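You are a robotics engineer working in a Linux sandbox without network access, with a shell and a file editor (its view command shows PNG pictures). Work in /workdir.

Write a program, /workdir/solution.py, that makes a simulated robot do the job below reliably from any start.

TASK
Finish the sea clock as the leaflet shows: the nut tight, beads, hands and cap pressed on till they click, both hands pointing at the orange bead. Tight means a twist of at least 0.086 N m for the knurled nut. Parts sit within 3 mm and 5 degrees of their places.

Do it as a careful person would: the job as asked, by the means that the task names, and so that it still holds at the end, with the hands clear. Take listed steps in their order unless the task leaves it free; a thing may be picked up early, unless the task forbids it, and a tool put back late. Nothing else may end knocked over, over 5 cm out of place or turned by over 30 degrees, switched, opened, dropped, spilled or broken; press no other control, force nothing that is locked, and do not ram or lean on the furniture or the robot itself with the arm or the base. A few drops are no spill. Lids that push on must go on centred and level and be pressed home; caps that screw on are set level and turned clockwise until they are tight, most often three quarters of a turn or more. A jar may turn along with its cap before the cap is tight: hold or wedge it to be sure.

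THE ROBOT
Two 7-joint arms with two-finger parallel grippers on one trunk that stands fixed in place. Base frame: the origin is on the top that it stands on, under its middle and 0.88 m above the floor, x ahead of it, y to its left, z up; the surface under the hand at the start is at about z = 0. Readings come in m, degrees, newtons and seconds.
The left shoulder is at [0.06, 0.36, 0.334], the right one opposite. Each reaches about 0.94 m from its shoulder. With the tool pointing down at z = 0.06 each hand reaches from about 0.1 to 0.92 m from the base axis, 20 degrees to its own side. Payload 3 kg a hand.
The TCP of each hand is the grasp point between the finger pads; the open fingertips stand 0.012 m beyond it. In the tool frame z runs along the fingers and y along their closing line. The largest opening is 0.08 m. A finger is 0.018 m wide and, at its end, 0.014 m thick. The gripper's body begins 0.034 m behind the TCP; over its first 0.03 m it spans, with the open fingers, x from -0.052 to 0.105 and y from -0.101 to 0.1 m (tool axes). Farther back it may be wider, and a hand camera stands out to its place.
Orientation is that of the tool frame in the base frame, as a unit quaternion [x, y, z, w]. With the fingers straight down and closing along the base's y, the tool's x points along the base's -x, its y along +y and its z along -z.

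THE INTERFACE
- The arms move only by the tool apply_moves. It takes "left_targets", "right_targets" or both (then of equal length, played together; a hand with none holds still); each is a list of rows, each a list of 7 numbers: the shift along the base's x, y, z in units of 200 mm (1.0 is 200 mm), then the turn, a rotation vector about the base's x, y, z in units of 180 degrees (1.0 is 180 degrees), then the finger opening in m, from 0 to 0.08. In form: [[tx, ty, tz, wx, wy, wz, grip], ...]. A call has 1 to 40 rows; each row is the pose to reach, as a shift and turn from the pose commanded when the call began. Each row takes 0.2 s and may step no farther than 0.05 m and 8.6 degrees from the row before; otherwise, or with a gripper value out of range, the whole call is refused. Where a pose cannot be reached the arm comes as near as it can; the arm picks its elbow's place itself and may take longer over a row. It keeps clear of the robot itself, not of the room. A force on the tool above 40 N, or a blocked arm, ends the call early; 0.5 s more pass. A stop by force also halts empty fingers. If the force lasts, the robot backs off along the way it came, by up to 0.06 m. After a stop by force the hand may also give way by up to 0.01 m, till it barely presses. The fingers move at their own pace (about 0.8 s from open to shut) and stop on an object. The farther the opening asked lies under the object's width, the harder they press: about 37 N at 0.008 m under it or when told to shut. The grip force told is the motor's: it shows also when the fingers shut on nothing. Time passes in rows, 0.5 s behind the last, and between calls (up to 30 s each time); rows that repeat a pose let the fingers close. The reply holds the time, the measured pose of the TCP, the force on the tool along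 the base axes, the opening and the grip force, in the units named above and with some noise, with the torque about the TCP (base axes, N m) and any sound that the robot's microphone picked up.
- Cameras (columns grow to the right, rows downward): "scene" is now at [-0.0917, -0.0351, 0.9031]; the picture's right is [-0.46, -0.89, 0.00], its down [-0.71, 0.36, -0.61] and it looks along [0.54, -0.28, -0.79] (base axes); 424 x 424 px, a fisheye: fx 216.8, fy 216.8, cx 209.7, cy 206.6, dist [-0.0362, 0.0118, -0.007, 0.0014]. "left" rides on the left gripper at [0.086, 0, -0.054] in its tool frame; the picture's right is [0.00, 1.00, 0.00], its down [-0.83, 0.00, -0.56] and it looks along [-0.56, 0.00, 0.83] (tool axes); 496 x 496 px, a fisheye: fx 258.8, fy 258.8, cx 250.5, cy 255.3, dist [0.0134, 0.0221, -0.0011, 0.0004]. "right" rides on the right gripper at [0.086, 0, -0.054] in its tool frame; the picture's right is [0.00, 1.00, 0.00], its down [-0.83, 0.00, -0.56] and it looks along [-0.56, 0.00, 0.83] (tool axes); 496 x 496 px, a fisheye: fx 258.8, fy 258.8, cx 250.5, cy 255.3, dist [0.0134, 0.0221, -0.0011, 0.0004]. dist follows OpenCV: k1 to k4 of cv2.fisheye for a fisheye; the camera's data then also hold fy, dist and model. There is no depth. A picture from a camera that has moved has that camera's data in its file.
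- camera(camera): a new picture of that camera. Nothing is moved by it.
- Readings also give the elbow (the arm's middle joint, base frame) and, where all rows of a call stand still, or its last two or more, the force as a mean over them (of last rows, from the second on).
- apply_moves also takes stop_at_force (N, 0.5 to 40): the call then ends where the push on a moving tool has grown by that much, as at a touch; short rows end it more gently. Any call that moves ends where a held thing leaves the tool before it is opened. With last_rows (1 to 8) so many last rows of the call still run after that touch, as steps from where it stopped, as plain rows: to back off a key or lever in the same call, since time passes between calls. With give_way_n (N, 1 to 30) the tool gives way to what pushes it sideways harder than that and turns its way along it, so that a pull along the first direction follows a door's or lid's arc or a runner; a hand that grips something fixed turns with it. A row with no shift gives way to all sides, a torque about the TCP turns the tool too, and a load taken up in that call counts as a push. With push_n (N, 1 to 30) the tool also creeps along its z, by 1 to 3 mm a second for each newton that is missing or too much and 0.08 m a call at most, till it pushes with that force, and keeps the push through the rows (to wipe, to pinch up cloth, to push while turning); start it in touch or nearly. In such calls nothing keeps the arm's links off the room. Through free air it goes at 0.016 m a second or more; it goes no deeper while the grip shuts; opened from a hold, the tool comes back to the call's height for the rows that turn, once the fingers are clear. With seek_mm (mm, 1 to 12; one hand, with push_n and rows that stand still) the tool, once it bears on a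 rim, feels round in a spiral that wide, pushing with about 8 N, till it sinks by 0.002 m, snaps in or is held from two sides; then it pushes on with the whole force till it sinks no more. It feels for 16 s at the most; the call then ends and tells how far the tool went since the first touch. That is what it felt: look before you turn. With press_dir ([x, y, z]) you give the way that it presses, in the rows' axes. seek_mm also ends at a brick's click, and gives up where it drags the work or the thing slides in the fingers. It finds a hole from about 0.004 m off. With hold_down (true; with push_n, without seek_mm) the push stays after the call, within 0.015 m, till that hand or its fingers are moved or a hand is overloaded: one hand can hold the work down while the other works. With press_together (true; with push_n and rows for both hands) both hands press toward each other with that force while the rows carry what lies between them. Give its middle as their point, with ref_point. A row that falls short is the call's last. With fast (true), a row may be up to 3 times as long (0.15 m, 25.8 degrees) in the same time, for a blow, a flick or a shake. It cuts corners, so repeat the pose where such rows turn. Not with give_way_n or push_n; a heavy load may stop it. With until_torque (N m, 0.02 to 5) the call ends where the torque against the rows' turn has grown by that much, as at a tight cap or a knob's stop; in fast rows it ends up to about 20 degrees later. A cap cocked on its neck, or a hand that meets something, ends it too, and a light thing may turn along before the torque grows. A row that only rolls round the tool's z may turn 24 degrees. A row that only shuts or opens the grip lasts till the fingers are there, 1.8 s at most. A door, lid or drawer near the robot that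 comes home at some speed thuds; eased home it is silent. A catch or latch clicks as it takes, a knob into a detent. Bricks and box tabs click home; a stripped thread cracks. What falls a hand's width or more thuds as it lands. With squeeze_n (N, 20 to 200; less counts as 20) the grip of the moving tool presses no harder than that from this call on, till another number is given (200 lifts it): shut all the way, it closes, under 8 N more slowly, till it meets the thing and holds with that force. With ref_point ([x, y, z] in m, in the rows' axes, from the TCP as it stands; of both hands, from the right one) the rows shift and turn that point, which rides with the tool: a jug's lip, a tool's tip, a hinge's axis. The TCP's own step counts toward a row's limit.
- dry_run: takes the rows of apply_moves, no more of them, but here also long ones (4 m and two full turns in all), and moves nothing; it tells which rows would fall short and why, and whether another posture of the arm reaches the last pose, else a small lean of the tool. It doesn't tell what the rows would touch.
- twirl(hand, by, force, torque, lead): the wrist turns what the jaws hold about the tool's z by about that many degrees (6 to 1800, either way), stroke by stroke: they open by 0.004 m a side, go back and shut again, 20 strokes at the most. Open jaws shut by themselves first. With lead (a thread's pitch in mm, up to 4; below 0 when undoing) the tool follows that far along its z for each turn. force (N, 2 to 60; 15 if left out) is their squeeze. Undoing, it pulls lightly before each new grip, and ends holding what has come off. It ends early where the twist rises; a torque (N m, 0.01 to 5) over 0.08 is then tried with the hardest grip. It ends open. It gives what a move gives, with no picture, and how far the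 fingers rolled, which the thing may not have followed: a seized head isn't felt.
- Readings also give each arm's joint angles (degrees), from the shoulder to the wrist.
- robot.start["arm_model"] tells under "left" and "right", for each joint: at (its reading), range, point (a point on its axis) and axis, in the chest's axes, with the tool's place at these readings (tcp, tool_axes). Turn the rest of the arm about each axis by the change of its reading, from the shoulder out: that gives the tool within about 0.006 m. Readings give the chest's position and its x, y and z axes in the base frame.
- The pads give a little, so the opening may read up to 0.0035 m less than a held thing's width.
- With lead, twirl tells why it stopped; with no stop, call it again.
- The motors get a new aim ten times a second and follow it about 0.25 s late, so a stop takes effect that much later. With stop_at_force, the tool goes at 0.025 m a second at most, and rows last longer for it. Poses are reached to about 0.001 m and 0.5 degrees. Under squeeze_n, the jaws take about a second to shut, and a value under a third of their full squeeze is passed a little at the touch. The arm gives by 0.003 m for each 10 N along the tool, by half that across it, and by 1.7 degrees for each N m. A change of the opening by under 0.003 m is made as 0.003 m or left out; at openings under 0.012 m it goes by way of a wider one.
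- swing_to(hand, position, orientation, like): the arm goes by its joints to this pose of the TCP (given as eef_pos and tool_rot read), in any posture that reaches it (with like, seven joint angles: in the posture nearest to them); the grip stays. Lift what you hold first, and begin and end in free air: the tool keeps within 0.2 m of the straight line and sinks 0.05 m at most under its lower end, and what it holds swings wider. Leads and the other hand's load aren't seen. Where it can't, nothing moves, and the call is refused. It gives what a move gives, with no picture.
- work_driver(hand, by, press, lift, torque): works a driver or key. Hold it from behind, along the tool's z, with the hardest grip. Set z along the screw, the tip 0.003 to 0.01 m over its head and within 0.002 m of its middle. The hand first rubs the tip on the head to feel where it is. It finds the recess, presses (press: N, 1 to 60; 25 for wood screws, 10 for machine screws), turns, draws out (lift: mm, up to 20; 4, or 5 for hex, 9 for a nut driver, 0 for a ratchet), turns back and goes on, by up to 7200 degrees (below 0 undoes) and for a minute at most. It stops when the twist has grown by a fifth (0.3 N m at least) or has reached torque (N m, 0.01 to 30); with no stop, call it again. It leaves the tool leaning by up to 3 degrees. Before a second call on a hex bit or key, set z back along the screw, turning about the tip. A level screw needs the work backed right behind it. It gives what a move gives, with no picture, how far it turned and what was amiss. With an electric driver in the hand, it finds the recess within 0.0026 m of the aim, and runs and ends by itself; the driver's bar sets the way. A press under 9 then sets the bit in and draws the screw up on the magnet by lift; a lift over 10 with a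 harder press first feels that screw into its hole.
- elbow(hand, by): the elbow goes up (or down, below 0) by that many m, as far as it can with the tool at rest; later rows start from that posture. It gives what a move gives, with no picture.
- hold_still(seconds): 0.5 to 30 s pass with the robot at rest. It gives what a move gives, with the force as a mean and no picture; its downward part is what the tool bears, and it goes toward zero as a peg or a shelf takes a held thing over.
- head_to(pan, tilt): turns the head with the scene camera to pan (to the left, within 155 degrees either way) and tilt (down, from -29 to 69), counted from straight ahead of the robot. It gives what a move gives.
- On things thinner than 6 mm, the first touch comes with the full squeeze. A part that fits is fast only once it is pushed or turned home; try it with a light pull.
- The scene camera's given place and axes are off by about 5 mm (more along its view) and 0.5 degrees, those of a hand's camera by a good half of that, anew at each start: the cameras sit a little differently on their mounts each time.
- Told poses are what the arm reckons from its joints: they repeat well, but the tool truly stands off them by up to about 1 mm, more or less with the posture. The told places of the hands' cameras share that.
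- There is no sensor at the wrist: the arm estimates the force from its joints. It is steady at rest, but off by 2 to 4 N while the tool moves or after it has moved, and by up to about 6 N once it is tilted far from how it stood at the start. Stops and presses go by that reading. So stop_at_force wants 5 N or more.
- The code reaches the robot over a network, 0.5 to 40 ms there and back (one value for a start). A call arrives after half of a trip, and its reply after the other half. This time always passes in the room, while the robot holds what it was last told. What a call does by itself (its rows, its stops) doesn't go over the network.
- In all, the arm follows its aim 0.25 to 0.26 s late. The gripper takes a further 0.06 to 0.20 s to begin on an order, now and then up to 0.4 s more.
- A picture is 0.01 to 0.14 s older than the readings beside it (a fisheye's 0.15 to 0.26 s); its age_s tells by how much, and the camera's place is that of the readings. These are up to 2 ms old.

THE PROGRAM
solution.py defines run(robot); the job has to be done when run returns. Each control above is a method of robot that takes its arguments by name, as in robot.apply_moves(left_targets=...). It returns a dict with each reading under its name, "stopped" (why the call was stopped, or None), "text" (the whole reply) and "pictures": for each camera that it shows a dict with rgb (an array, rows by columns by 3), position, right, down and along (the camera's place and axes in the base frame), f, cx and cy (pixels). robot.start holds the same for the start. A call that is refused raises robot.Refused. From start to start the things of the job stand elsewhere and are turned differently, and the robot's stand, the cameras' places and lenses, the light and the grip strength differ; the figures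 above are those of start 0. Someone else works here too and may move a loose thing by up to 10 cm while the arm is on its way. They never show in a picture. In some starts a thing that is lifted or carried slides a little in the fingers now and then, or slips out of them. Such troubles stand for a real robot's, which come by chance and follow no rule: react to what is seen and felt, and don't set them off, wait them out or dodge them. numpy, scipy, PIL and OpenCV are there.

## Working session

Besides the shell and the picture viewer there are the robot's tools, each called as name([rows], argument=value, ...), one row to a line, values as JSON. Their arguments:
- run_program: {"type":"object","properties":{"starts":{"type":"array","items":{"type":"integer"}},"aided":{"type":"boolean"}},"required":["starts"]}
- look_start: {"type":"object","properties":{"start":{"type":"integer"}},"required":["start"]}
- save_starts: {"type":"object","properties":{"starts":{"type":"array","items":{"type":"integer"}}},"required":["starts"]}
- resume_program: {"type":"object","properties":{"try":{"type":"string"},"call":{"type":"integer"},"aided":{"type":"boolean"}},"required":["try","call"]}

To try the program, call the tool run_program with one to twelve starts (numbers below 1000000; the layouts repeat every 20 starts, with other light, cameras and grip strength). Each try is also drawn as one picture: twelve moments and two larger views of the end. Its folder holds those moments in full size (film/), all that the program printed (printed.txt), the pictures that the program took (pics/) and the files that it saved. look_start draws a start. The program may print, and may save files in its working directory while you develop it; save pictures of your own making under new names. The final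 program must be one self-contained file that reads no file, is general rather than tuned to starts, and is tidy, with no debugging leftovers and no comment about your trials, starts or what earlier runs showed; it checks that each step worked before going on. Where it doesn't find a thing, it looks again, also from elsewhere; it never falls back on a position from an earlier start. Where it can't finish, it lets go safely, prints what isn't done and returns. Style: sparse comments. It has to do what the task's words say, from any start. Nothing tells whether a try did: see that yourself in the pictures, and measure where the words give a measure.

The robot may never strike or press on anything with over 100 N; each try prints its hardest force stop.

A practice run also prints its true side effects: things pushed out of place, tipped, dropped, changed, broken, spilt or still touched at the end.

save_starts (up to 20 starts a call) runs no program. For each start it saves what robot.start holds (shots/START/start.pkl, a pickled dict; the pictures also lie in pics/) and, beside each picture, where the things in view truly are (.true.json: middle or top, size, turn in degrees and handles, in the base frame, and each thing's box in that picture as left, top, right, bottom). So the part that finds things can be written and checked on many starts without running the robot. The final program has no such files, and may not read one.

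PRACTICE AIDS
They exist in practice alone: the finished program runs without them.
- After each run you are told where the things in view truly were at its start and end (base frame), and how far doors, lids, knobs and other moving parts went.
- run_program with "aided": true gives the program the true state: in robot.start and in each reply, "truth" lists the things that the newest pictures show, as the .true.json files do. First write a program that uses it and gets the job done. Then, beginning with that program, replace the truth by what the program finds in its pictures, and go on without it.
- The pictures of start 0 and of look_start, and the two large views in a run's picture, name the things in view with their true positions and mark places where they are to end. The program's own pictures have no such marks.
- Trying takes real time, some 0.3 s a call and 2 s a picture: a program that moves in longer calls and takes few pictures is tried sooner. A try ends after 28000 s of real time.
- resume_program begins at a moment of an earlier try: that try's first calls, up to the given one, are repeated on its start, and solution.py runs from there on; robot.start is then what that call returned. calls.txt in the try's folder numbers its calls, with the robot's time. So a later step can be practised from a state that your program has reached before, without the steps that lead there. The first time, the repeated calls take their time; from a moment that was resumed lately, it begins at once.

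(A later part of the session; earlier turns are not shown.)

View /workdir/runs/002_start1/pics/000_right.png

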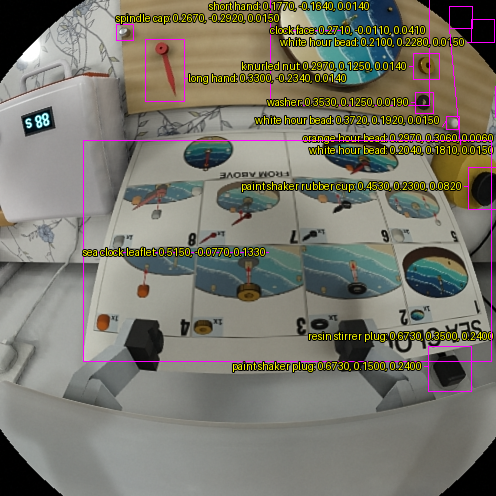

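```bash
cd /workdir; python3 -c "
import json,pickle
for s in range(20):
    t=json.load(open(f'shots/{s}/pics/000_left.true.json'))['things']
    d=pickle.load(open(f'shots/{s}/start.pkl','rb'))
    print('start',s,d['left_eef_pos'],d['right_eef_pos'],d['head pan, tilt'],d['chest position'])
    for x in t:
        if 'size' in x and 'ink' not in x['name']: print('   ',x['name'],x['centre'],x['size'],x['yaw'],x['tilt'],x['foot_top_z'])
        elif 'ink' not in x['name']: print('   ',x['name'],x['centre'])
" | head -330
```

```text
start 0 [0.3098, 0.2694, 0.3258] [0.4744, -0.1011, 0.3391] [-27.2, 52.5] [-0.0001, -0.0, 0.3338]
    clock face [0.269, 0.004, 0.041] [0.164, 0.164, 0.064] 94.0 0 [0.009, 0.073]
    washer [0.353, 0.125, 0.019] [0.023, 0.023, 0.003] -90.0 0 [0.017, 0.02]
    knurled nut [0.297, 0.125, 0.014] [0.024, 0.024, 0.009] -90.0 0 [0.009, 0.018]
    short hand [0.219, -0.153, 0.014] [0.016, 0.054, 0.01] 10.0 0 [0.009, 0.019]
    long hand [0.278, -0.203, 0.014] [0.016, 0.078, 0.01] -169.0 0 [0.009, 0.019]
    spindle cap [0.245, -0.267, 0.015] [0.013, 0.013, 0.012] -25.0 0 [0.009, 0.021]
    orange hour bead [0.351, 0.289, 0.009] [0.015, 0.015, 0.012] 3.0 43 [-0.002, 0.02]
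    white hour bead [0.361, 0.162, 0.015] [0.015, 0.015, 0.012] 25.0 0 [0.009, 0.021]
    white hour bead [0.2, 0.234, 0.015] [0.015, 0.015, 0.012] 41.0 0 [0.009, 0.021]
    white hour bead [0.213, 0.196, 0.015] [0.015, 0.015, 0.012] 82.0 0 [0.009, 0.021]
    resin stirrer head [0.396, 0.45, 0.299]
    resin stirrer paddle [0.348, 0.45, 0.184]
    sea clock leaflet [0.515, -0.078, 0.133] [0.42, 0.193, 0.265] -91.0 0 [0.0, 0.265]
    paint shaker rubber cup [0.453, 0.23, 0.082]
start 1 [0.4732, 0.3296, 0.3643] [0.4683, -0.1249, 0.315] [-11.3, 68.8] [-0.0, 0.0002, 0.3337]
    clock face [0.271, -0.011, 0.041] [0.164, 0.164, 0.064] 28.0 0 [0.009, 0.073]
    washer [0.353, 0.125, 0.019] [0.023, 0.023, 0.003] -90.0 0 [0.017, 0.02]
    knurled nut [0.297, 0.125, 0.014] [0.024, 0.024, 0.009] -90.0 0 [0.009, 0.018]
    short hand [0.177, -0.164, 0.014] [0.016, 0.054, 0.01] 103.0 0 [0.009, 0.019]
    long hand [0.33, -0.234, 0.014] [0.016, 0.078, 0.01] -78.0 0 [0.009, 0.019]
    spindle cap [0.267, -0.292, 0.015] [0.013, 0.013, 0.012] 45.0 0 [0.009, 0.021]
    orange hour bead [0.297, 0.306, 0.006] [0.015, 0.015, 0.012] 15.0 180 [0.0, 0.012]
    white hour bead [0.372, 0.192, 0.015] [0.015, 0.015, 0.012] 66.0 0 [0.009, 0.021]
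    white hour bead [0.21, 0.228, 0.015] [0.015, 0.015, 0.012] 102.0 0 [0.009, 0.021]
    white hour bead [0.204, 0.181, 0.015] [0.015, 0.015, 0.012] -165.0 0 [0.009, 0.021]
    resin stirrer head [0.396, 0.45, 0.299]
    resin stirrer plug [0.673, 0.35, 0.24] [0.036, 0.04, 0.043] -90.0 90 [0.22, 0.26]
    sea clock leaflet [0.515, -0.077, 0.133] [0.42, 0.193, 0.265] -88.0 0 [0.0, 0.265]
    resin stirrer paddle [0.348, 0.45, 0.184]
    paint shaker plug [0.673, 0.15, 0.24] [0.036, 0.04, 0.043] -90.0 90 [0.22, 0.26]
    paint shaker rubber cup [0.453, 0.23, 0.082]
start 2 [0.4699, 0.3039, 0.3475] [0.4786, -0.0786, 0.2755] [-28.9, 68.8] [0.0001, 0.0, 0.3339]
    clock face [0.246, 0.01, 0.041] [0.164, 0.164, 0.064] 5.0 0 [0.009, 0.073]
    washer [0.353, 0.125, 0.019] [0.023, 0.023, 0.003] -90.0 0 [0.017, 0.02]
    knurled nut [0.297, 0.125, 0.014] [0.024, 0.024, 0.009] -90.0 0 [0.009, 0.018]
    short hand [0.244, -0.147, 0.014] [0.016, 0.054, 0.01] -13.0 0 [0.009, 0.019]
    long hand [0.328, -0.195, 0.014] [0.016, 0.078, 0.01] -90.0 0 [0.009, 0.019]
    spindle cap [0.264, -0.297, 0.015] [0.013, 0.013, 0.012] 116.0 0 [0.009, 0.021]
    orange hour bead [0.367, 0.29, 0.006] [0.015, 0.015, 0.012] 178.0 0 [0.0, 0.012]
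    white hour bead [0.359, 0.169, 0.015] [0.015, 0.015, 0.012] 75.0 0 [0.009, 0.021]
    white hour bead [0.236, 0.216, 0.015] [0.015, 0.015, 0.012] 95.0 0 [0.009, 0.021]
    white hour bead [0.201, 0.144, 0.015] [0.015, 0.015, 0.012] 64.0 0 [0.009, 0.021]
    resin stirrer head [0.396, 0.45, 0.299]
    sea clock leaflet [0.51, -0.064, 0.133] [0.42, 0.193, 0.265] -91.0 0 [0.0, 0.265]
    resin stirrer plug [0.673, 0.35, 0.24] [0.036, 0.04, 0.043] -90.0 90 [0.22, 0.26]
    resin stirrer paddle [0.348, 0.45, 0.184]
    paint shaker plug [0.673, 0.15, 0.24] [0.036, 0.04, 0.043] -90.0 90 [0.22, 0.26]
    paint shaker rubber cup [0.453, 0.23, 0.082]
start 3 [0.4482, 0.4244, 0.363] [0.4846, -0.0302, 0.2794] [-17.6, 53.3] [0.0, -0.0, 0.334]
    clock face [0.289, 0.04, 0.041] [0.164, 0.164, 0.064] -90.0 0 [0.009, 0.073]
    washer [0.353, 0.175, 0.019] [0.023, 0.023, 0.003] -90.0 0 [0.017, 0.02]
    knurled nut [0.272, 0.169, 0.014] [0.024, 0.024, 0.009] -54.0 0 [0.009, 0.018]
    short hand [0.333, -0.086, 0.014] [0.016, 0.054, 0.01] 25.0 0 [0.009, 0.019]
    long hand [0.336, -0.197, 0.014] [0.016, 0.078, 0.01] -76.0 0 [0.009, 0.019]
    spindle cap [0.22, -0.239, 0.015] [0.013, 0.013, 0.012] 86.0 0 [0.009, 0.021]
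    orange hour bead [0.353, 0.295, 0.015] [0.015, 0.015, 0.012] -90.0 0 [0.009, 0.021]
    white hour bead [0.368, 0.241, 0.015] [0.015, 0.015, 0.012] 81.0 0 [0.009, 0.021]
    white hour bead [0.189, 0.286, 0.015] [0.015, 0.015, 0.012] -103.0 0 [0.009, 0.021]
    white hour bead [0.218, 0.216, 0.015] [0.015, 0.015, 0.012] 12.0 0 [0.009, 0.021]
    resin stirrer head [0.396, 0.5, 0.299]
    sea clock leaflet [0.527, -0.02, 0.133] [0.42, 0.193, 0.265] -92.0 0 [0.0, 0.265]
    resin stirrer paddle [0.348, 0.5, 0.184]
    resin stirrer plug [0.673, 0.4, 0.24] [0.036, 0.04, 0.043] -90.0 90 [0.22, 0.26]
    paint shaker plug [0.673, 0.2, 0.24] [0.036, 0.04, 0.043] -90.0 90 [0.22, 0.26]
    paint shaker rubber cup [0.453, 0.28, 0.082]
start 4 [0.444, 0.3413, 0.335] [0.4852, -0.0089, 0.3262] [18.2, 61.7] [0.0001, 0.0002, 0.3339]
    clock face [0.23, -0.007, 0.041] [0.164, 0.164, 0.064] -21.0 0 [0.009, 0.073]
    washer [0.353, 0.125, 0.019] [0.023, 0.023, 0.003] -90.0 0 [0.017, 0.02]
    knurled nut [0.276, 0.14, 0.014] [0.024, 0.024, 0.009] -19.0 0 [0.009, 0.018]
    short hand [0.178, -0.172, 0.014] [0.016, 0.054, 0.01] 49.0 0 [0.009, 0.019]
    long hand [0.228, -0.22, 0.014] [0.016, 0.078, 0.01] 87.0 0 [0.009, 0.019]
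    spindle cap [0.177, -0.304, 0.006] [0.013, 0.013, 0.012] -74.0 0 [0.0, 0.012]
    orange hour bead [0.308, 0.289, 0.006] [0.015, 0.015, 0.012] 107.0 0 [0.0, 0.012]
    white hour bead [0.333, 0.18, 0.015] [0.015, 0.015, 0.012] 168.0 0 [0.009, 0.021]
    white hour bead [0.195, 0.275, 0.015] [0.015, 0.015, 0.012] -167.0 0 [0.009, 0.021]
    white hour bead [0.202, 0.194, 0.015] [0.015, 0.015, 0.012] 98.0 0 [0.009, 0.021]
    resin stirrer head [0.396, 0.45, 0.299]
    resin stirrer paddle [0.348, 0.45, 0.184]
    resin stirrer plug [0.673, 0.35, 0.24] [0.036, 0.04, 0.043] -90.0 90 [0.22, 0.26]
    paint shaker plug [0.673, 0.15, 0.24] [0.036, 0.04, 0.043] -90.0 90 [0.22, 0.26]
    sea clock leaflet [0.53, -0.081, 0.133] [0.42, 0.193, 0.265] -90.0 0 [0.0, 0.265]
    paint shaker rubber cup [0.453, 0.23, 0.082]
start 5 [0.3783, 0.3031, 0.2807] [0.4833, -0.0415, 0.3096] [4.5, 61.3] [-0.0, 0.0, 0.334]
    clock face [0.237, 0.002, 0.041] [0.164, 0.164, 0.064] -97.0 0 [0.009, 0.073]
    washer [0.348, 0.131, 0.019] [0.023, 0.023, 0.003] -90.0 0 [0.017, 0.02]
    knurled nut [0.307, 0.134, 0.014] [0.024, 0.024, 0.009] 170.0 0 [0.009, 0.018]
    short hand [0.276, -0.128, 0.014] [0.016, 0.054, 0.01] -90.0 0 [0.009, 0.019]
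    long hand [0.32, -0.189, 0.014] [0.016, 0.078, 0.01] -90.0 0 [0.009, 0.019]
    spindle cap [0.236, -0.292, 0.015] [0.013, 0.013, 0.012] -19.0 0 [0.009, 0.021]
    orange hour bead [0.349, 0.251, 0.015] [0.015, 0.015, 0.012] -90.0 0 [0.009, 0.021]
    white hour bead [0.334, 0.207, 0.015] [0.015, 0.015, 0.012] 72.0 0 [0.009, 0.021]
    white hour bead [0.228, 0.24, 0.015] [0.015, 0.015, 0.012] -166.0 0 [0.009, 0.021]
    white hour bead [0.196, 0.164, 0.015] [0.015, 0.015, 0.012] 159.0 0 [0.009, 0.021]
    resin stirrer head [0.396, 0.45, 0.299]
    resin stirrer paddle [0.348, 0.45, 0.184]
    paint shaker rubber cup [0.453, 0.23, 0.082]
    sea clock leaflet [0.522, -0.076, 0.133] [0.42, 0.193, 0.265] -94.0 0 [0.0, 0.265]
    resin stirrer power switch [0.399, 0.398, 0.035]
    paint shaker [0.453, 0.23, 0.035] [0.114, 0.114, 0.07] -90.0 0 [0.0, 0.07]
start 6 [0.3645, 0.3201, 0.364] [0.4837, -0.0389, 0.2877] [-11.3, 62.5] [0.0, 0.0001, 0.3341]
    clock face [0.217, -0.003, 0.041] [0.164, 0.164, 0.064] -72.0 0 [0.009, 0.073]
    washer [0.353, 0.125, 0.019] [0.023, 0.023, 0.003] -90.0 0 [0.017, 0.02]
    knurled nut [0.277, 0.143, 0.014] [0.024, 0.024, 0.009] 123.0 0 [0.009, 0.018]
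    short hand [0.323, -0.145, 0.014] [0.016, 0.054, 0.01] -47.0 0 [0.009, 0.019]
    long hand [0.328, -0.195, 0.014] [0.016, 0.078, 0.01] -90.0 0 [0.009, 0.019]
    spindle cap [0.173, -0.284, 0.006] [0.013, 0.013, 0.012] -87.0 90 [-0.003, 0.015]
    orange hour bead [0.353, 0.245, 0.015] [0.015, 0.015, 0.012] -90.0 0 [0.009, 0.021]
    white hour bead [0.373, 0.167, 0.015] [0.015, 0.015, 0.012] -109.0 0 [0.009, 0.021]
    white hour bead [0.227, 0.263, 0.015] [0.015, 0.015, 0.012] -77.0 0 [0.009, 0.021]
    white hour bead [0.228, 0.167, 0.015] [0.015, 0.015, 0.012] -33.0 0 [0.009, 0.021]
    resin stirrer head [0.396, 0.45, 0.299]
    sea clock leaflet [0.514, -0.067, 0.133] [0.42, 0.193, 0.265] -89.0 0 [0.0, 0.265]
    resin stirrer paddle [0.348, 0.45, 0.184]
    paint shaker plug [0.673, 0.15, 0.24] [0.036, 0.04, 0.043] -90.0 90 [0.22, 0.26]
    paint shaker rubber cup [0.453, 0.23, 0.082]
    resin stirrer plug [0.673, 0.35, 0.24] [0.036, 0.04, 0.043] -90.0 90 [0.22, 0.26]
start 7 [0.4664, 0.461, 0.3636] [0.4789, -0.0775, 0.3523] [-14.7, 62.5] [0.0, 0.0001, 0.3339]
    clock face [0.248, -0.003, 0.041] [0.164, 0.164, 0.064] -92.0 0 [0.009, 0.073]
    washer [0.318, 0.129, 0.019] [0.023, 0.023, 0.003] -92.0 0 [0.017, 0.02]
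    knurled nut [0.254, 0.147, 0.014] [0.024, 0.024, 0.009] -66.0 0 [0.009, 0.018]
    short hand [0.228, -0.124, 0.014] [0.016, 0.054, 0.01] 98.0 0 [0.009, 0.019]
    long hand [0.28, -0.19, 0.014] [0.016, 0.078, 0.01] -92.0 0 [0.009, 0.019]
    spindle cap [0.224, -0.23, 0.015] [0.013, 0.013, 0.012] -71.0 0 [0.009, 0.021]
    orange hour bead [0.301, 0.271, 0.015] [0.015, 0.015, 0.012] -101.0 0 [0.009, 0.021]
    white hour bead [0.31, 0.187, 0.015] [0.015, 0.015, 0.012] -103.0 0 [0.009, 0.021]
    white hour bead [0.196, 0.285, 0.015] [0.015, 0.015, 0.012] 169.0 0 [0.009, 0.021]
    white hour bead [0.215, 0.247, 0.015] [0.015, 0.015, 0.012] -38.0 0 [0.009, 0.021]
    resin stirrer head [0.396, 0.45, 0.299]
    resin stirrer paddle [0.348, 0.45, 0.184]
    resin stirrer plug [0.673, 0.35, 0.24] [0.036, 0.04, 0.043] -90.0 90 [0.22, 0.26]
    sea clock leaflet [0.51, -0.067, 0.133] [0.42, 0.193, 0.265] -88.0 0 [0.0, 0.265]
    paint shaker plug [0.673, 0.15, 0.24] [0.036, 0.04, 0.043] -90.0 90 [0.22, 0.26]
start 8 [0.3677, 0.3164, 0.364] [0.4766, -0.0887, 0.2993] [7.9, 60.5] [-0.0, -0.0001, 0.3341]
    clock face [0.282, -0.018, 0.041] [0.164, 0.164, 0.064] 76.0 0 [0.009, 0.073]
    washer [0.353, 0.125, 0.019] [0.023, 0.023, 0.003] -90.0 0 [0.017, 0.02]
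    knurled nut [0.297, 0.125, 0.014] [0.024, 0.024, 0.009] -90.0 0 [0.009, 0.018]
    short hand [0.2, -0.156, 0.014] [0.016, 0.054, 0.01] -102.0 0 [0.009, 0.019]
    long hand [0.269, -0.185, 0.014] [0.016, 0.078, 0.01] 5.0 0 [0.009, 0.019]
    spindle cap [0.211, -0.279, 0.015] [0.013, 0.013, 0.012] -61.0 0 [0.009, 0.021]
    orange hour bead [0.353, 0.245, 0.015] [0.015, 0.015, 0.012] -90.0 0 [0.009, 0.021]
    white hour bead [0.345, 0.21, 0.015] [0.015, 0.015, 0.012] 155.0 0 [0.009, 0.021]
    white hour bead [0.25, 0.315, 0.007] [0.015, 0.015, 0.012] -7.0 85 [-0.003, 0.018]
    white hour bead [0.211, 0.192, 0.015] [0.015, 0.015, 0.012] 47.0 0 [0.009, 0.021]
    resin stirrer head [0.396, 0.45, 0.299]
    sea clock leaflet [0.497, -0.07, 0.133] [0.42, 0.193, 0.265] -90.0 0 [0.0, 0.265]
    resin stirrer paddle [0.348, 0.45, 0.184]
    paint shaker rubber cup [0.453, 0.23, 0.082]
    paint shaker plug [0.673, 0.15, 0.24] [0.036, 0.04, 0.043] -90.0 90 [0.22, 0.26]
    resin stirrer plug [0.673, 0.35, 0.24] [0.036, 0.04, 0.043] -90.0 90 [0.22, 0.26]
start 9 [0.4076, 0.2633, 0.3623] [0.4719, -0.1114, 0.2896] [-20.7, 68.8] [0.0, 0.0001, 0.3339]
    clock face [0.271, -0.042, 0.041] [0.164, 0.164, 0.064] -179.0 0 [0.009, 0.073]
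    washer [0.353, 0.075, 0.019] [0.023, 0.023, 0.003] -90.0 0 [0.017, 0.02]
    knurled nut [0.281, 0.076, 0.014] [0.024, 0.024, 0.009] 22.0 0 [0.009, 0.018]
    short hand [0.263, -0.187, 0.014] [0.016, 0.054, 0.01] -117.0 0 [0.009, 0.019]
    long hand [0.328, -0.245, 0.014] [0.016, 0.078, 0.01] -90.0 0 [0.009, 0.019]
    spindle cap [0.21, -0.299, 0.015] [0.013, 0.013, 0.012] 30.0 0 [0.009, 0.021]
    orange hour bead [0.325, 0.221, 0.015] [0.015, 0.015, 0.012] 9.0 0 [0.009, 0.021]
    white hour bead [0.353, 0.137, 0.015] [0.015, 0.015, 0.012] -90.0 0 [0.009, 0.021]
    white hour bead [0.209, 0.195, 0.015] [0.015, 0.015, 0.012] -111.0 0 [0.009, 0.021]
    white hour bead [0.255, 0.115, 0.015] [0.015, 0.015, 0.012] 18.0 0 [0.009, 0.021]
    resin stirrer head [0.396, 0.4, 0.299]
    sea clock leaflet [0.505, -0.12, 0.133] [0.42, 0.193, 0.265] -90.0 0 [0.0, 0.265]
    resin stirrer paddle [0.348, 0.4, 0.184]
    resin stirrer plug [0.673, 0.3, 0.24] [0.036, 0.04, 0.043] -90.0 90 [0.22, 0.26]
    paint shaker plug [0.673, 0.1, 0.24] [0.036, 0.04, 0.043] -90.0 90 [0.22, 0.26]
    paint shaker rubber cup [0.453, 0.18, 0.082]
start 10 [0.4047, 0.5612, 0.3639] [0.4806, 0.0623, 0.2619] [24.3, 39.9] [-0.0002, -0.0001, 0.3339]
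    clock face [0.257, 0.307, 0.041] [0.164, 0.164, 0.064] 93.0 0 [0.009, 0.073]
    washer [0.353, 0.425, 0.019] [0.023, 0.023, 0.003] -90.0 0 [0.017, 0.02]
    knurled nut [0.297, 0.425, 0.014] [0.024, 0.024, 0.009] -90.0 0 [0.009, 0.018]
    short hand [0.202, 0.153, 0.014] [0.016, 0.054, 0.01] -67.0 0 [0.009, 0.019]
    long hand [0.291, 0.103, 0.014] [0.016, 0.078, 0.01] 151.0 0 [0.009, 0.019]
    spindle cap [0.222, 0.051, 0.015] [0.013, 0.013, 0.012] 11.0 0 [0.009, 0.021]
    orange hour bead [0.368, 0.559, 0.015] [0.015, 0.015, 0.012] 77.0 0 [0.009, 0.021]
    white hour bead [0.34, 0.508, 0.015] [0.015, 0.015, 0.012] 34.0 0 [0.009, 0.021]
    white hour bead [0.171, 0.57, 0.007] [0.015, 0.015, 0.012] 126.0 85 [-0.003, 0.018]
    white hour bead [0.279, 0.512, 0.015] [0.015, 0.015, 0.012] 64.0 0 [0.009, 0.021]
    resin stirrer head [0.397, 0.75, 0.299]
    sea clock leaflet [0.517, 0.227, 0.133] [0.42, 0.193, 0.265] -88.0 0 [0.0, 0.265]
    resin stirrer paddle [0.348, 0.75, 0.184]
    ultraviolet lamp [0.418, -0.12, 0.048] [0.224, 0.184, 0.095] -90.0 0 [0.0, 0.095]
    paint shaker rubber cup [0.453, 0.53, 0.082]
    resin stirrer plug [0.673, 0.65, 0.24] [0.036, 0.04, 0.043] -90.0 90 [0.22, 0.26]
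start 11 [0.4714, 0.302, 0.3245] [0.4806, -0.0665, 0.3608] [18.6, 68.8] [0.0001, -0.0001, 0.3339]
    clock face [0.249, 0.002, 0.041] [0.164, 0.164, 0.064] -83.0 0 [0.009, 0.073]
    washer [0.353, 0.125, 0.019] [0.023, 0.023, 0.003] -90.0 0 [0.017, 0.02]
    knurled nut [0.297, 0.125, 0.014] [0.024, 0.024, 0.009] -90.0 0 [0.009, 0.018]
    short hand [0.19, -0.143, 0.018] [0.016, 0.054, 0.01] -108.0 35 [-0.002, 0.038]
    long hand [0.319, -0.191, 0.014] [0.016, 0.078, 0.01] 38.0 0 [0.009, 0.019]
    spindle cap [0.21, -0.226, 0.015] [0.013, 0.013, 0.012] -72.0 0 [0.009, 0.021]
    orange hour bead [0.361, 0.293, 0.007] [0.015, 0.015, 0.012] 164.0 85 [-0.003, 0.018]
    white hour bead [0.347, 0.165, 0.015] [0.015, 0.015, 0.012] 33.0 0 [0.009, 0.021]
    white hour bead [0.225, 0.222, 0.015] [0.015, 0.015, 0.012] -169.0 0 [0.009, 0.021]
    white hour bead [0.259, 0.206, 0.015] [0.015, 0.015, 0.012] 37.0 0 [0.009, 0.021]
    resin stirrer head [0.396, 0.45, 0.299]
    resin stirrer plug [0.673, 0.35, 0.24] [0.036, 0.04, 0.043] -90.0 90 [0.22, 0.26]
    resin stirrer paddle [0.348, 0.45, 0.184]
    paint shaker rubber cup [0.453, 0.23, 0.082]
    paint shaker plug [0.673, 0.15, 0.24] [0.036, 0.04, 0.043] -90.0 90 [0.22, 0.26]
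    sea clock leaflet [0.505, -0.081, 0.133] [0.42, 0.193, 0.265] -90.0 0 [0.0, 0.265]
start 12 [0.4787, 0.4717, 0.3574] [0.4852, -0.008, 0.3544] [32.6, 68.8] [-0.0001, -0.0, 0.334]
    clock face [0.289, 0.04, 0.041] [0.164, 0.164, 0.064] -90.0 0 [0.009, 0.073]
    washer [0.353, 0.175, 0.019] [0.023, 0.023, 0.003] -90.0 0 [0.017, 0.02]
    knurled nut [0.303, 0.211, 0.014] [0.024, 0.024, 0.009] 101.0 0 [0.009, 0.018]
    short hand [0.297, -0.123, 0.014] [0.016, 0.054, 0.01] -66.0 0 [0.009, 0.019]
    long hand [0.321, -0.198, 0.014] [0.016, 0.078, 0.01] -102.0 0 [0.009, 0.019]
    spindle cap [0.261, -0.247, 0.015] [0.013, 0.013, 0.012] -171.0 0 [0.009, 0.021]
    orange hour bead [0.317, 0.365, 0.007] [0.015, 0.015, 0.012] -2.0 90 [-0.001, 0.016]
    white hour bead [0.328, 0.268, 0.015] [0.015, 0.015, 0.012] -178.0 0 [0.009, 0.021]
    white hour bead [0.236, 0.319, 0.015] [0.015, 0.015, 0.012] 125.0 0 [0.009, 0.021]
    white hour bead [0.256, 0.263, 0.015] [0.015, 0.015, 0.012] -126.0 0 [0.009, 0.021]
    resin stirrer head [0.396, 0.5, 0.299]
    resin stirrer plug [0.673, 0.4, 0.24] [0.036, 0.04, 0.043] -90.0 90 [0.22, 0.26]
    sea clock leaflet [0.511, -0.031, 0.133] [0.42, 0.193, 0.265] -91.0 0 [0.0, 0.265]
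    paint shaker plug [0.673, 0.2, 0.24] [0.036, 0.04, 0.043] -90.0 90 [0.22, 0.26]
    resin stirrer [0.383, 0.5, 0.185] [0.15, 0.22, 0.37] -90.0 0 [0.0, 0.37]
start 13 [0.4768, 0.2931, 0.2723] [0.4792, -0.0757, 0.3458] [1.6, 68.8] [-0.0, -0.0, 0.334]
    clock face [0.289, -0.01, 0.041] [0.164, 0.164, 0.064] -90.0 0 [0.009, 0.073]
    washer [0.353, 0.125, 0.019] [0.023, 0.023, 0.003] -90.0 0 [0.017, 0.02]
    knurled nut [0.297, 0.125, 0.014] [0.024, 0.024, 0.009] -90.0 0 [0.009, 0.018]
    short hand [0.293, -0.134, 0.014] [0.016, 0.054, 0.01] -134.0 0 [0.009, 0.019]
    long hand [0.29, -0.25, 0.014] [0.016, 0.078, 0.01] 102.0 0 [0.009, 0.019]
    spindle cap [0.201, -0.279, 0.015] [0.013, 0.013, 0.012] -37.0 0 [0.009, 0.021]
    orange hour bead [0.342, 0.276, 0.015] [0.015, 0.015, 0.012] -77.0 0 [0.009, 0.021]
    white hour bead [0.373, 0.208, 0.015] [0.015, 0.015, 0.012] 89.0 0 [0.009, 0.021]
    white hour bead [0.273, 0.249, 0.015] [0.015, 0.015, 0.012] 11.0 0 [0.009, 0.021]
    white hour bead [0.241, 0.165, 0.015] [0.015, 0.015, 0.012] 35.0 0 [0.009, 0.021]
    resin stirrer head [0.396, 0.45, 0.299]
    resin stirrer plug [0.673, 0.35, 0.24] [0.036, 0.04, 0.043] -90.0 90 [0.22, 0.26]
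    paint shaker rubber cup [0.453, 0.23, 0.082]
    resin stirrer paddle [0.348, 0.45, 0.184]
    paint shaker plug [0.673, 0.15, 0.24] [0.036, 0.04, 0.043] -90.0 90 [0.22, 0.26]
    paint shaker [0.453, 0.23, 0.035] [0.114, 0.114, 0.07] -90.0 0 [0.0, 0.07]
start 14 [0.4568, 0.3234, 0.3244] [0.4814, -0.0597, 0.3577] [30.8, 68.8] [0.0001, -0.0, 0.3338]
    clock face [0.245, -0.002, 0.041] [0.164, 0.164, 0.064] -176.0 0 [0.009, 0.073]
    washer [0.345, 0.125, 0.019] [0.023, 0.023, 0.003] -90.0 0 [0.017, 0.02]
    knurled nut [0.275, 0.151, 0.014] [0.024, 0.024, 0.009] 80.0 0 [0.009, 0.018]
    short hand [0.216, -0.179, 0.014] [0.016, 0.054, 0.01] -111.0 0 [0.009, 0.019]
    long hand [0.317, -0.195, 0.014] [0.016, 0.078, 0.01] -90.0 0 [0.009, 0.019]
    spindle cap [0.181, -0.238, 0.015] [0.013, 0.013, 0.012] -107.0 0 [0.009, 0.021]
    orange hour bead [0.363, 0.268, 0.015] [0.015, 0.015, 0.012] 42.0 0 [0.009, 0.021]
    white hour bead [0.345, 0.187, 0.015] [0.015, 0.015, 0.012] -90.0 0 [0.009, 0.021]
    white hour bead [0.199, 0.239, 0.015] [0.015, 0.015, 0.012] 24.0 0 [0.009, 0.021]
    white hour bead [0.254, 0.207, 0.015] [0.015, 0.015, 0.012] 100.0 0 [0.009, 0.021]
    resin stirrer head [0.396, 0.45, 0.299]
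    resin stirrer paddle [0.348, 0.45, 0.184]
    resin stirrer plug [0.673, 0.35, 0.24] [0.036, 0.04, 0.043] -90.0 90 [0.22, 0.26]
    paint shaker rubber cup [0.453, 0.23, 0.082]
    sea clock leaflet [0.509, -0.07, 0.133] [0.42, 0.193, 0.265] -95.0 0 [0.0, 0.265]
    paint shaker plug [0.673, 0.15, 0.24] [0.036, 0.04, 0.043] -90.0 90 [0.22, 0.26]
start 15 [0.3854, 0.2944, 0.269] [0.4772, -0.088, 0.349] [21.9, 68.8] [0.0, 0.0001, 0.3342]
    clock face [0.289, -0.01, 0.041] [0.164, 0.164, 0.064] -90.0 0 [0.009, 0.073]
    washer [0.353, 0.125, 0.019] [0.023, 0.023, 0.003] -90.0 0 [0.017, 0.02]
    knurled nut [0.284, 0.126, 0.014] [0.024, 0.024, 0.009] -93.0 0 [0.009, 0.018]
    short hand [0.188, -0.144, 0.014] [0.016, 0.054, 0.01] 65.0 0 [0.009, 0.019]
    long hand [0.31, -0.222, 0.014] [0.016, 0.078, 0.01] 98.0 0 [0.009, 0.019]
    spindle cap [0.236, -0.255, 0.015] [0.013, 0.013, 0.012] -153.0 0 [0.009, 0.021]
    orange hour bead [0.353, 0.245, 0.015] [0.015, 0.015, 0.012] -90.0 0 [0.009, 0.021]
    white hour bead [0.361, 0.173, 0.015] [0.015, 0.015, 0.012] -170.0 0 [0.009, 0.021]
    white hour bead [0.222, 0.223, 0.015] [0.015, 0.015, 0.012] -146.0 0 [0.009, 0.021]
    white hour bead [0.176, 0.159, 0.006] [0.015, 0.015, 0.012] 107.0 0 [0.0, 0.012]
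    resin stirrer head [0.396, 0.45, 0.299]
    resin stirrer paddle [0.348, 0.45, 0.184]
    paint shaker rubber cup [0.453, 0.23, 0.082]
    paint shaker [0.453, 0.23, 0.035] [0.114, 0.114, 0.07] -90.0 0 [0.0, 0.07]
    resin stirrer power switch [0.399, 0.398, 0.035]
    sea clock leaflet [0.524, -0.077, 0.133] [0.42, 0.193, 0.265] -92.0 0 [0.0, 0.265]
start 16 [0.3736, 0.3099, 0.3236] [0.4703, -0.1173, 0.314] [10.8, 67.0] [-0.0, -0.0002, 0.3341]
    clock face [0.289, -0.01, 0.041] [0.164, 0.164, 0.064] -90.0 0 [0.009, 0.073]
    washer [0.353, 0.125, 0.019] [0.023, 0.023, 0.003] -90.0 0 [0.017, 0.02]
    knurled nut [0.276, 0.155, 0.014] [0.024, 0.024, 0.009] -55.0 0 [0.009, 0.018]
    short hand [0.216, -0.178, 0.014] [0.016, 0.054, 0.01] 136.0 0 [0.009, 0.019]
    long hand [0.319, -0.208, 0.014] [0.016, 0.078, 0.01] -95.0 0 [0.009, 0.019]
    spindle cap [0.281, -0.266, 0.015] [0.013, 0.013, 0.012] 151.0 0 [0.009, 0.021]
    orange hour bead [0.372, 0.234, 0.015] [0.015, 0.015, 0.012] 163.0 0 [0.009, 0.021]
    white hour bead [0.334, 0.177, 0.015] [0.015, 0.015, 0.012] 76.0 0 [0.009, 0.021]
    white hour bead [0.21, 0.27, 0.015] [0.015, 0.015, 0.012] 96.0 0 [0.009, 0.021]
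    white hour bead [0.17, 0.225, 0.007] [0.015, 0.015, 0.012] 83.0 90 [-0.001, 0.016]
    resin stirrer head [0.396, 0.45, 0.299]
    resin stirrer paddle [0.348, 0.45, 0.184]
    sea clock leaflet [0.514, -0.071, 0.133] [0.42, 0.193, 0.265] -87.0 0 [0.0, 0.265]
    paint shaker rubber cup [0.453, 0.23, 0.082]
    resin stirrer power switch [0.399, 0.398, 0.035]
start 17 [0.3373, 0.3493, 0.3358] [0.485, -0.0202, 0.3099] [35.3, 69.1] [-0.0001, -0.0001, 0.3341]
    clock face [0.282, 0.053, 0.041] [0.164, 0.164, 0.064] -89.0 0 [0.009, 0.073]
    washer [0.344, 0.189, 0.019] [0.023, 0.023, 0.003] -89.0 0 [0.017, 0.02]
    knurled nut [0.266, 0.172, 0.014] [0.024, 0.024, 0.009] -126.0 0 [0.009, 0.018]
    short hand [0.289, -0.069, 0.014] [0.016, 0.054, 0.01] 120.0 0 [0.009, 0.019]
    long hand [0.323, -0.131, 0.014] [0.016, 0.078, 0.01] -89.0 0 [0.009, 0.019]
    spindle cap [0.182, -0.152, 0.015] [0.013, 0.013, 0.012] -98.0 0 [0.009, 0.021]
    orange hour bead [0.342, 0.309, 0.015] [0.015, 0.015, 0.012] -89.0 0 [0.009, 0.021]
    white hour bead [0.331, 0.247, 0.015] [0.015, 0.015, 0.012] 13.0 0 [0.009, 0.021]
    white hour bead [0.248, 0.333, 0.015] [0.015, 0.015, 0.012] -19.0 0 [0.009, 0.021]
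    white hour bead [0.217, 0.278, 0.015] [0.015, 0.015, 0.012] 93.0 0 [0.009, 0.021]
    resin stirrer head [0.396, 0.5, 0.299]
    resin stirrer paddle [0.348, 0.5, 0.184]
    sea clock leaflet [0.522, -0.016, 0.133] [0.42, 0.193, 0.265] -91.0 0 [0.0, 0.265]
    paint shaker rubber cup [0.453, 0.28, 0.082]
    paint shaker plug [0.673, 0.2, 0.24] [0.036, 0.04, 0.043] -90.0 90 [0.22, 0.26]
    resin stirrer power switch [0.399, 0.448, 0.035]
start 18 [0.4104, 0.2588, 0.2599] [0.4747, -0.1001, 0.2567] [28.6, 68.8] [0.0002, 0.0, 0.3339]
    clock face [0.289, -0.01, 0.041] [0.164, 0.164, 0.064] -90.0 0 [0.009, 0.073]
    washer [0.353, 0.125, 0.019] [0.023, 0.023, 0.003] -90.0 0 [0.017, 0.02]
    knurled nut [0.272, 0.106, 0.014] [0.024, 0.024, 0.009] 167.0 0 [0.009, 0.018]
    short hand [0.286, -0.145, 0.014] [0.016, 0.054, 0.01] -25.0 0 [0.009, 0.019]
    long hand [0.328, -0.195, 0.014] [0.016, 0.078, 0.01] -90.0 0 [0.009, 0.019]
    orange hour bead [0.332, 0.29, 0.006] [0.015, 0.015, 0.012] -151.0 0 [0.0, 0.012]
    white hour bead [0.327, 0.205, 0.015] [0.015, 0.015, 0.012] -17.0 0 [0.009, 0.021]
    white hour bead [0.209, 0.247, 0.015] [0.015, 0.015, 0.012] -76.0 0 [0.009, 0.021]
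    white hour bead [0.221, 0.208, 0.015] [0.015, 0.015, 0.012] 45.0 0 [0.009, 0.021]
    sea clock leaflet [0.522, -0.071, 0.133] [0.42, 0.193, 0.265] -91.0 0 [0.0, 0.265]
    paint shaker rubber cup [0.453, 0.23, 0.082]
    resin stirrer head [0.396, 0.45, 0.299]
    resin stirrer paddle [0.348, 0.45, 0.184]
    paint shaker [0.453, 0.23, 0.035] [0.114, 0.114, 0.07] -90.0 0 [0.0, 0.07]
    resin stirrer power switch [0.399, 0.398, 0.035]
    resin stirrer plug [0.673, 0.35, 0.24] [0.036, 0.04, 0.043] -90.0 90 [0.22, 0.26]
start 19 [0.4196, 0.436, 0.3489] [0.4815, -0.058, 0.2917] [-17.4, 52.1] [-0.0002, 0.0001, 0.3339]
    clock face [0.181, 0.001, 0.041] [0.164, 0.164, 0.064] -12.0 0 [0.009, 0.073]
    washer [0.324, 0.137, 0.019] [0.023, 0.023, 0.003] -90.0 0 [0.017, 0.02]
    knurled nut [0.242, 0.132, 0.014] [0.024, 0.024, 0.009] -177.0 0 [0.009, 0.018]
    short hand [0.254, -0.121, 0.014] [0.016, 0.054, 0.01] -90.0 0 [0.009, 0.019]
    long hand [0.298, -0.182, 0.014] [0.016, 0.078, 0.01] -90.0 0 [0.009, 0.019]
    spindle cap [0.232, -0.2, 0.015] [0.013, 0.013, 0.012] -96.0 0 [0.009, 0.021]
    orange hour bead [0.325, 0.257, 0.015] [0.015, 0.015, 0.012] -90.0 0 [0.009, 0.021]
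    white hour bead [0.327, 0.219, 0.015] [0.015, 0.015, 0.012] -36.0 0 [0.009, 0.021]
    white hour bead [0.203, 0.285, 0.015] [0.015, 0.015, 0.012] 8.0 0 [0.009, 0.021]
    white hour bead [0.19, 0.232, 0.015] [0.015, 0.015, 0.012] 147.0 0 [0.009, 0.021]
    resin stirrer head [0.396, 0.45, 0.299]
```

```bash
mkdir -p /workdir/dev && cd /workdir && cat > dev/base.py <<'EOF'
import numpy as np, cv2
from scipy.spatial.transform import Rotation as Rot

DOWN = np.array([[-1., 0, 0], [0, 1, 0], [0, 0, -1]])
def rz(d): return Rot.from_euler('z', d, degrees=True).as_matrix()
def ry(d): return Rot.from_euler('y', d, degrees=True).as_matrix()
def rx(d): return Rot.from_euler('x', d, degrees=True).as_matrix()

class Bot:
    def __init__(s, robot):
        s.r = robot; s.last = robot.start
        s.grip = {h: min(0.08, robot.start[h + '_grip_width']) for h in ('left', 'right')}
    def pose(s, h):
        return np.array(s.last[h + '_eef_pos']), Rot.from_quat(s.last[h + '_tool_rot']).as_matrix()
    def move(s, h, p=None, R=None, grip=None, step=0.04, turn=8., hold=0, **kw):
        p0, R0 = s.pose(h)
        p = p0 if p is None else np.array(p, float); R = R0 if R is None else R
        if grip is not None: s.grip[h] = grip
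        w = Rot.from_matrix(R @ R0.T).as_rotvec(degrees=True)
        n = int(max(1, np.ceil(np.linalg.norm(p - p0) / step), np.ceil(np.linalg.norm(w) / turn)))
        rows = [list((p - p0) * k / n / 0.2) + list(w * k / n / 180) + [s.grip[h]] for k in range(1, n + 1)]
        rows += [rows[-1]] * hold
        s.last = s.r.apply_moves(**{h + '_targets': rows}, **kw)
        return s.last
    def pic(s, h):
        s.r.hold_still(seconds=0.5)
        s.last = s.r.camera(camera=h)
        return s.last['pictures'][h]
EOF
cat > dev/ex1.py <<'EOF'
def run(robot):
    b = Bot(robot)
    b.move('right', [0.33, -0.1, 0.33])
    R = ry(-21) @ DOWN
    for y in (-0.2, -0.08, 0.04):
        for (x, z) in ((0.47, 0.25), (0.42, 0.17)):
            r = b.move('right', [x, y, z], R)
            print(r['text'], list(r.keys()), list(r.get('pictures', {}).keys()))
            b.pic('right')
    b.move('right', [0.33, -0.1, 0.25], DOWN)
    R = ry(30) @ DOWN
    for p in ([0.30, -0.2, 0.12], [0.31, 0.0, 0.15], [0.33, 0.0, 0.25]):
        b.move('right', p, R); b.pic('right')
    b.move('right', [0.3, 0.0, 0.12], DOWN); b.pic('right')
    b.move('right', [0.3, -0.2, 0.12], DOWN)
    b.move('right', [0.28, -0.2, 0.05], DOWN); b.pic('right')
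    b.move('right', [0.22, -0.15, 0.05], DOWN); b.pic('right')
    b.move('right', [0.245, -0.267, 0.045], DOWN); b.pic('right')
    b.move('right', [0.3, -0.3, 0.2], DOWN)
    b.move('left', [0.33, 0.2, 0.15], R); b.pic('left')
    b.move('left', [0.32, 0.16, 0.10], DOWN); b.pic('left')
    b.move('left', [0.34, 0.15, 0.06], DOWN, grip=0.03); b.pic('left')
    b.move('left', [0.21, 0.2, 0.06], DOWN); b.pic('left')
    b.move('left', [0.21, 0.2, 0.04], DOWN); b.pic('left')
EOF
cat dev/base.py dev/ex1.py > solution.py
```

```text
(no output)
```

run_program(starts=[0], aided=true)

```text
start 0: the program crashed; ended at 4 s after 4 calls; force stops 0; side effects: none; picture: runs/003_start0/film.png
truly, at the start (base frame, m): clock face middle [0.269, 0.004, 0.041], turned 94.0 degrees; washer middle [0.353, 0.125, 0.019], turned -90.0 degrees; knurled nut middle [0.297, 0.125, 0.014], turned -90.0 degrees; short hand middle [0.219, -0.153, 0.014], turned 10.0 degrees; long hand middle [0.278, -0.203, 0.014], turned -169.0 degrees; spindle cap middle [0.245, -0.267, 0.015], turned -25.0 degrees; orange hour bead middle [0.351, 0.289, 0.009], turned 3.0 degrees; white hour bead middle [0.361, 0.162, 0.015], turned 25.0 degrees; white hour bead middle [0.2, 0.234, 0.015], turned 41.0 degrees; white hour bead middle [0.213, 0.196, 0.015], turned 82.0 degrees; resin stirrer head middle [0.396, 0.45, 0.299], slid to 0.0 (shut 0.0, open 0.11); resin stirrer paddle middle [0.348, 0.45, 0.184], turned to 0.0 degrees (shut 0.0, open 360.0); sea clock leaflet middle [0.515, -0.078, 0.133], turned -91.0 degrees; paint shaker rubber cup middle [0.453, 0.23, 0.082], slid to -0.0 (shut 0.0, open 0.004); ink bottle middle [0.567, -0.252, 0.578], turned -100.0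 degrees; ink bottle middle [0.569, -0.303, 0.578], turned -58.0 degrees
truly, at the end (base frame, m): clock face middle [0.269, 0.004, 0.041], turned 94.0 degrees; washer middle [0.353, 0.125, 0.019], turned -90.0 degrees; knurled nut middle [0.297, 0.125, 0.014], turned -90.0 degrees; short hand middle [0.219, -0.153, 0.014], turned 10.0 degrees; long hand middle [0.278, -0.203, 0.014], turned -169.0 degrees; spindle cap middle [0.245, -0.267, 0.015], turned -25.0 degrees; orange hour bead middle [0.351, 0.289, 0.009], turned 3.0 degrees; white hour bead middle [0.361, 0.162, 0.015], turned 25.0 degrees; white hour bead middle [0.2, 0.234, 0.015], turned 41.0 degrees; white hour bead middle [0.213, 0.196, 0.015], turned 82.0 degrees; resin stirrer head middle [0.396, 0.45, 0.299], slid to 0.0 (shut 0.0, open 0.11); sea clock leaflet middle [0.515, -0.078, 0.133], turned -91.0 degrees; resin stirrer paddle middle [0.348, 0.45, 0.184], turned to 0.0 degrees (shut 0.0, open 360.0); paint shaker rubber cup middle [0.453, 0.23, 0.082], slid to -0.0 (shut 0.0, open 0.004); ultraviolet lamp middle [0.418, -0.42, 0.048], turned -90.0 degrees; resin stirrer power switch middle [0.399, 0.398, 0.035], turned to -0.0 degrees (shut 0.0, open 40.0)
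truly, parts that move: resin stirrer head slides from 0 (shut) to 110 (open) mm: 0 at the start, 0 to 0 on the way, 0 at the end; resin stirrer paddle turns from 0 (shut) to 360 (open) degrees: 0 at the start, 0 to 0 on the way, 0 at the end; paint shaker rubber cup slides from 0 (shut) to 4 (open) mm: -0 at the start, -0 to -0 on the way, -0 at the end; resin stirrer power switch turns from 0 (shut) to 40 (open) degrees: -0 at the start, -0 to -0 on the way, -0 at the end
t: 2.9
left_eef_pos: [0.3098, 0.2694, 0.3257]
left_tool_rot: [0.0, 1.0, 0.001, 0.001]
left_force: [0.6, -0.5, 0.3]
left_ft_torque: [0.07, 0.11, -0.03]
left_grip_width: 0.0799
left_gripper_force: 0.1
left_joint angles: [4.0, -56.7, 14.6, 164.2, 12.6, 72.0, 8.1]
left_elbow: [-0.1609, 0.355, 0.5739]
right_eef_pos: [0.4699, -0.199, 0.2503]
right_tool_rot: [-0.002, 0.984, 0.003, 0.178]
right_force: [-1.4, 1.2, 1.0]
right_ft_torque: [-0.22, -0.07, -0.05]
right_grip_width: 0.0799
right_gripper_force: 0.1
right_joint angles: [13.8, -18.1, 8.3, 158.0, -13.0, 21.1, 33.2]
right_elbow: [0.0371, -0.353, 0.6601]
right joints allow a turn about the tool's z of: [140.0, -280.0]
chest position: [-0.0001, -0.0, 0.3338]
chest axes: [[1.0, 0.0, 0.0], [0.0, 1.0, 0.0], [0.0, 0.0, 1.0]]
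head pan, tilt: [-27.2, 52.5] ['stopped', 'text', 't', 'left_eef_pos', 'left_tool_rot', 'left_force', 'left_ft_torque', 'left_grip_width', 'left_gripper_force', 'left_joint angles', 'left_elbow', 'right_eef_pos', 'right_tool_rot', 'right_force', 'right_ft_torque', 'right_grip_width', 'right_gripper_force', 'right_joint angles', 'right_elbow', "right joints allow a turn about the tool's z of", 'chest position', 'chest axes', 'head pan, tilt', 'truth', 'pictures'] []
Traceback (most recent call last):
  File "solution.py", line 35, in run
    r = b.move('right', [x, y, z], R)
  File "solution.py", line 16, in move
    p0, R0 = s.pose(h)
             ~~~~~~^^^
  File "solution.py", line 14, in pose
    return np.array(s.last[h + '_eef_pos']), Rot.from_quat(s.last[h + '_tool_rot']).as_matrix()
                    ~~~~~~^^^^^^^^^^^^^^^^
KeyError: 'right_eef_pos'
```

```bash
cd /workdir && python3 - <<'EOF'
s=open('dev/base.py').read()
s=s.replace("""        s.r.hold_still(seconds=0.5)
        s.last = s.r.camera(camera=h)
        return s.last['pictures'][h]""","""        r = s.r.camera(camera=h)
        return r['pictures'][h]""")
open('dev/base.py','w').write(s)
s=open('dev/ex1.py').read()
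s=s.replace("print(r['text'], list(r.keys()), list(r.get('pictures', {}).keys()))","pass")
open('dev/ex1.py','w').write(s)
EOF
cat dev/base.py dev/ex1.py > solution.py
```

```text
(no output)
```

run_program(starts=[0], aided=true)

```text
start 0: the program ran to its end; ended at 34 s after 40 calls; force stops 0; side effects: none; picture: runs/004_start0/film.png
truly, at the start (base frame, m): clock face middle [0.269, 0.004, 0.041], turned 94.0 degrees; washer middle [0.353, 0.125, 0.019], turned -90.0 degrees; knurled nut middle [0.297, 0.125, 0.014], turned -90.0 degrees; short hand middle [0.219, -0.153, 0.014], turned 10.0 degrees; long hand middle [0.278, -0.203, 0.014], turned -169.0 degrees; spindle cap middle [0.245, -0.267, 0.015], turned -25.0 degrees; orange hour bead middle [0.351, 0.289, 0.009], turned 3.0 degrees; white hour bead middle [0.361, 0.162, 0.015], turned 25.0 degrees; white hour bead middle [0.2, 0.234, 0.015], turned 41.0 degrees; white hour bead middle [0.213, 0.196, 0.015], turned 82.0 degrees; resin stirrer head middle [0.396, 0.45, 0.299], slid to 0.0 (shut 0.0, open 0.11); resin stirrer paddle middle [0.348, 0.45, 0.184], turned to 0.0 degrees (shut 0.0, open 360.0); sea clock leaflet middle [0.515, -0.078, 0.133], turned -91.0 degrees; paint shaker rubber cup middle [0.453, 0.23, 0.082], slid to -0.0 (shut 0.0, open 0.004); ink bottle middle [0.567, -0.252, 0.578], turned -100.0 degrees; ink bottle middle [0.569, -0.303, 0.578], turned -58.0 degrees
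truly, at the end (base frame, m): clock face middle [0.269, 0.004, 0.041], turned 94.0 degrees; washer middle [0.353, 0.125, 0.019], turned -90.0 degrees; knurled nut middle [0.297, 0.125, 0.014], turned -90.0 degrees; short hand middle [0.219, -0.153, 0.014], turned 10.0 degrees; long hand middle [0.278, -0.203, 0.014], turned -169.0 degrees; spindle cap middle [0.245, -0.267, 0.015], turned -25.0 degrees; white hour bead middle [0.361, 0.162, 0.015], turned 25.0 degrees; white hour bead middle [0.2, 0.234, 0.015], turned 41.0 degrees; white hour bead middle [0.213, 0.196, 0.015], turned 82.0 degrees; ultraviolet lamp tray middle [0.375, -0.42, 0.019], slid to 0.0 (shut 0.0, open 0.13); clock making board middle [0.285, -0.01, 0.011], turned -90.0 degrees; resin bench first stack first drawer middle [0.119, 0.326, -0.134], slid to 0.0 (shut 0.0, open 0.38); ultraviolet lamp middle [0.418, -0.42, 0.048], turned -90.0 degrees; paint shaker middle [0.453, 0.23, 0.035], turned -90.0 degrees; paint shaker rubber cup middle [0.453, 0.23, 0.082], slid to -0.0 (shut 0.0, open 0.004); solvent pad middle [0.218, 0.46, 0.012], turned -90.0 degrees
truly, parts that move: resin stirrer head slides from 0 (shut) to 110 (open) mm: 0 at the start, 0 to 0 on the way, 0 at the end; resin stirrer paddle turns from 0 (shut) to 360 (open) degrees: 0 at the start, 0 to 0 on the way, 0 at the end; paint shaker rubber cup slides from 0 (shut) to 4 (open) mm: -0 at the start, -0 to -0 on the way, -0 at the end; resin stirrer power switch turns from 0 (shut) to 40 (open) degrees: -0 at the start, -0 to -0 on the way, -0 at the end; ultraviolet lamp tray slides from 0 (shut) to 130 (open) mm: 0 at the start, 0 to 0 on the way, 0 at the end; resin bench first stack first drawer slides from 0 (shut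) to 380 (open) mm: 0 at the start, 0 to 0 on the way, 0 at the end
```

```bash
cd /workdir; ls runs/004_start0 runs/004_start0/pics runs/004_start0/film; cat runs/004_start0/calls.txt | head -20; cat > dev/mont.py <<'EOF'
import sys, cv2, numpy as np
def mont(ims, cols, out):
    h=max(i.shape[0] for i in ims); w=max(i.shape[1] for i in ims)
    rows=(len(ims)+cols-1)//cols
    M=np.zeros((rows*h,cols*w,3),np.uint8)
    for k,i in enumerate(ims): M[(k//cols)*h:(k//cols)*h+i.shape[0],(k%cols)*w:(k%cols)*w+i.shape[1]]=i
    cv2.imwrite(out,M)
if __name__=='__main__':
    out,cols,sc,rot=sys.argv[1],int(sys.argv[2]),float(sys.argv[3]),int(sys.argv[4])
    ims=[]
    for f in sys.argv[5:]:
        i=cv2.imread(f)
        if rot: i=cv2.rotate(i,cv2.ROTATE_180)
        i=cv2.resize(i,None,fx=sc,fy=sc,interpolation=cv2.INTER_CUBIC if sc>1 else cv2.INTER_AREA)
        cv2.putText(i,f.split('/')[-1][:-4],(3,14),0,0.5,(0,255,255),1)
        ims.append(i)
    mont(ims,cols,out)
EOF
python3 dev/mont.py /tmp/a.png 3 1.3 1 $(ls runs/004_start0/pics/*right.png | sed -n 2,7p)
```

```text
runs/004_start0:
calls.txt
film
film.png
pics
printed.txt
solution.py

runs/004_start0/film:
00_0s.png
01_5s.png
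02_5s.png
03_11s.png
04_17s.png
05_17s.png
06_22s.png
07_22s.png
08_27s.png
09_33s.png
10_33s.png
11_34s.png

runs/004_start0/pics:
000_left.json
000_left.png
000_right.json
000_right.png
000_scene.json
000_scene.png
003_right.json
003_right.png
005_right.json
005_right.png
008_right.json
008_right.png
010_right.json
010_right.png
012_right.json
012_right.png
014_right.json
014_right.png
018_right.json
018_right.png
020_right.json
020_right.png
022_right.json
022_right.png
025_right.json
025_right.png
028_right.json
028_right.png
031_right.json
031_right.png
033_right.json
033_right.png
036_left.json
036_left.png
039_left.json
039_left.png
041_left.json
041_left.png
044_left.json
044_left.png
046_left.json
046_left.png
1 1.5 s apply_moves
2 3.0 s apply_moves
3 3.0 s camera
4 4.1 s apply_moves
5 4.2 s camera
6 5.5 s apply_moves
7 5.5 s camera
8 6.6 s apply_moves
9 6.7 s camera
10 8.0 s apply_moves
11 8.0 s camera
12 9.1 s apply_moves
13 9.1 s camera
14 10.8 s apply_moves
15 12.3 s apply_moves
16 12.3 s camera
17 14.2 s apply_moves
18 14.2 s camera
19 15.3 s apply_moves
20 15.3 s camera
```

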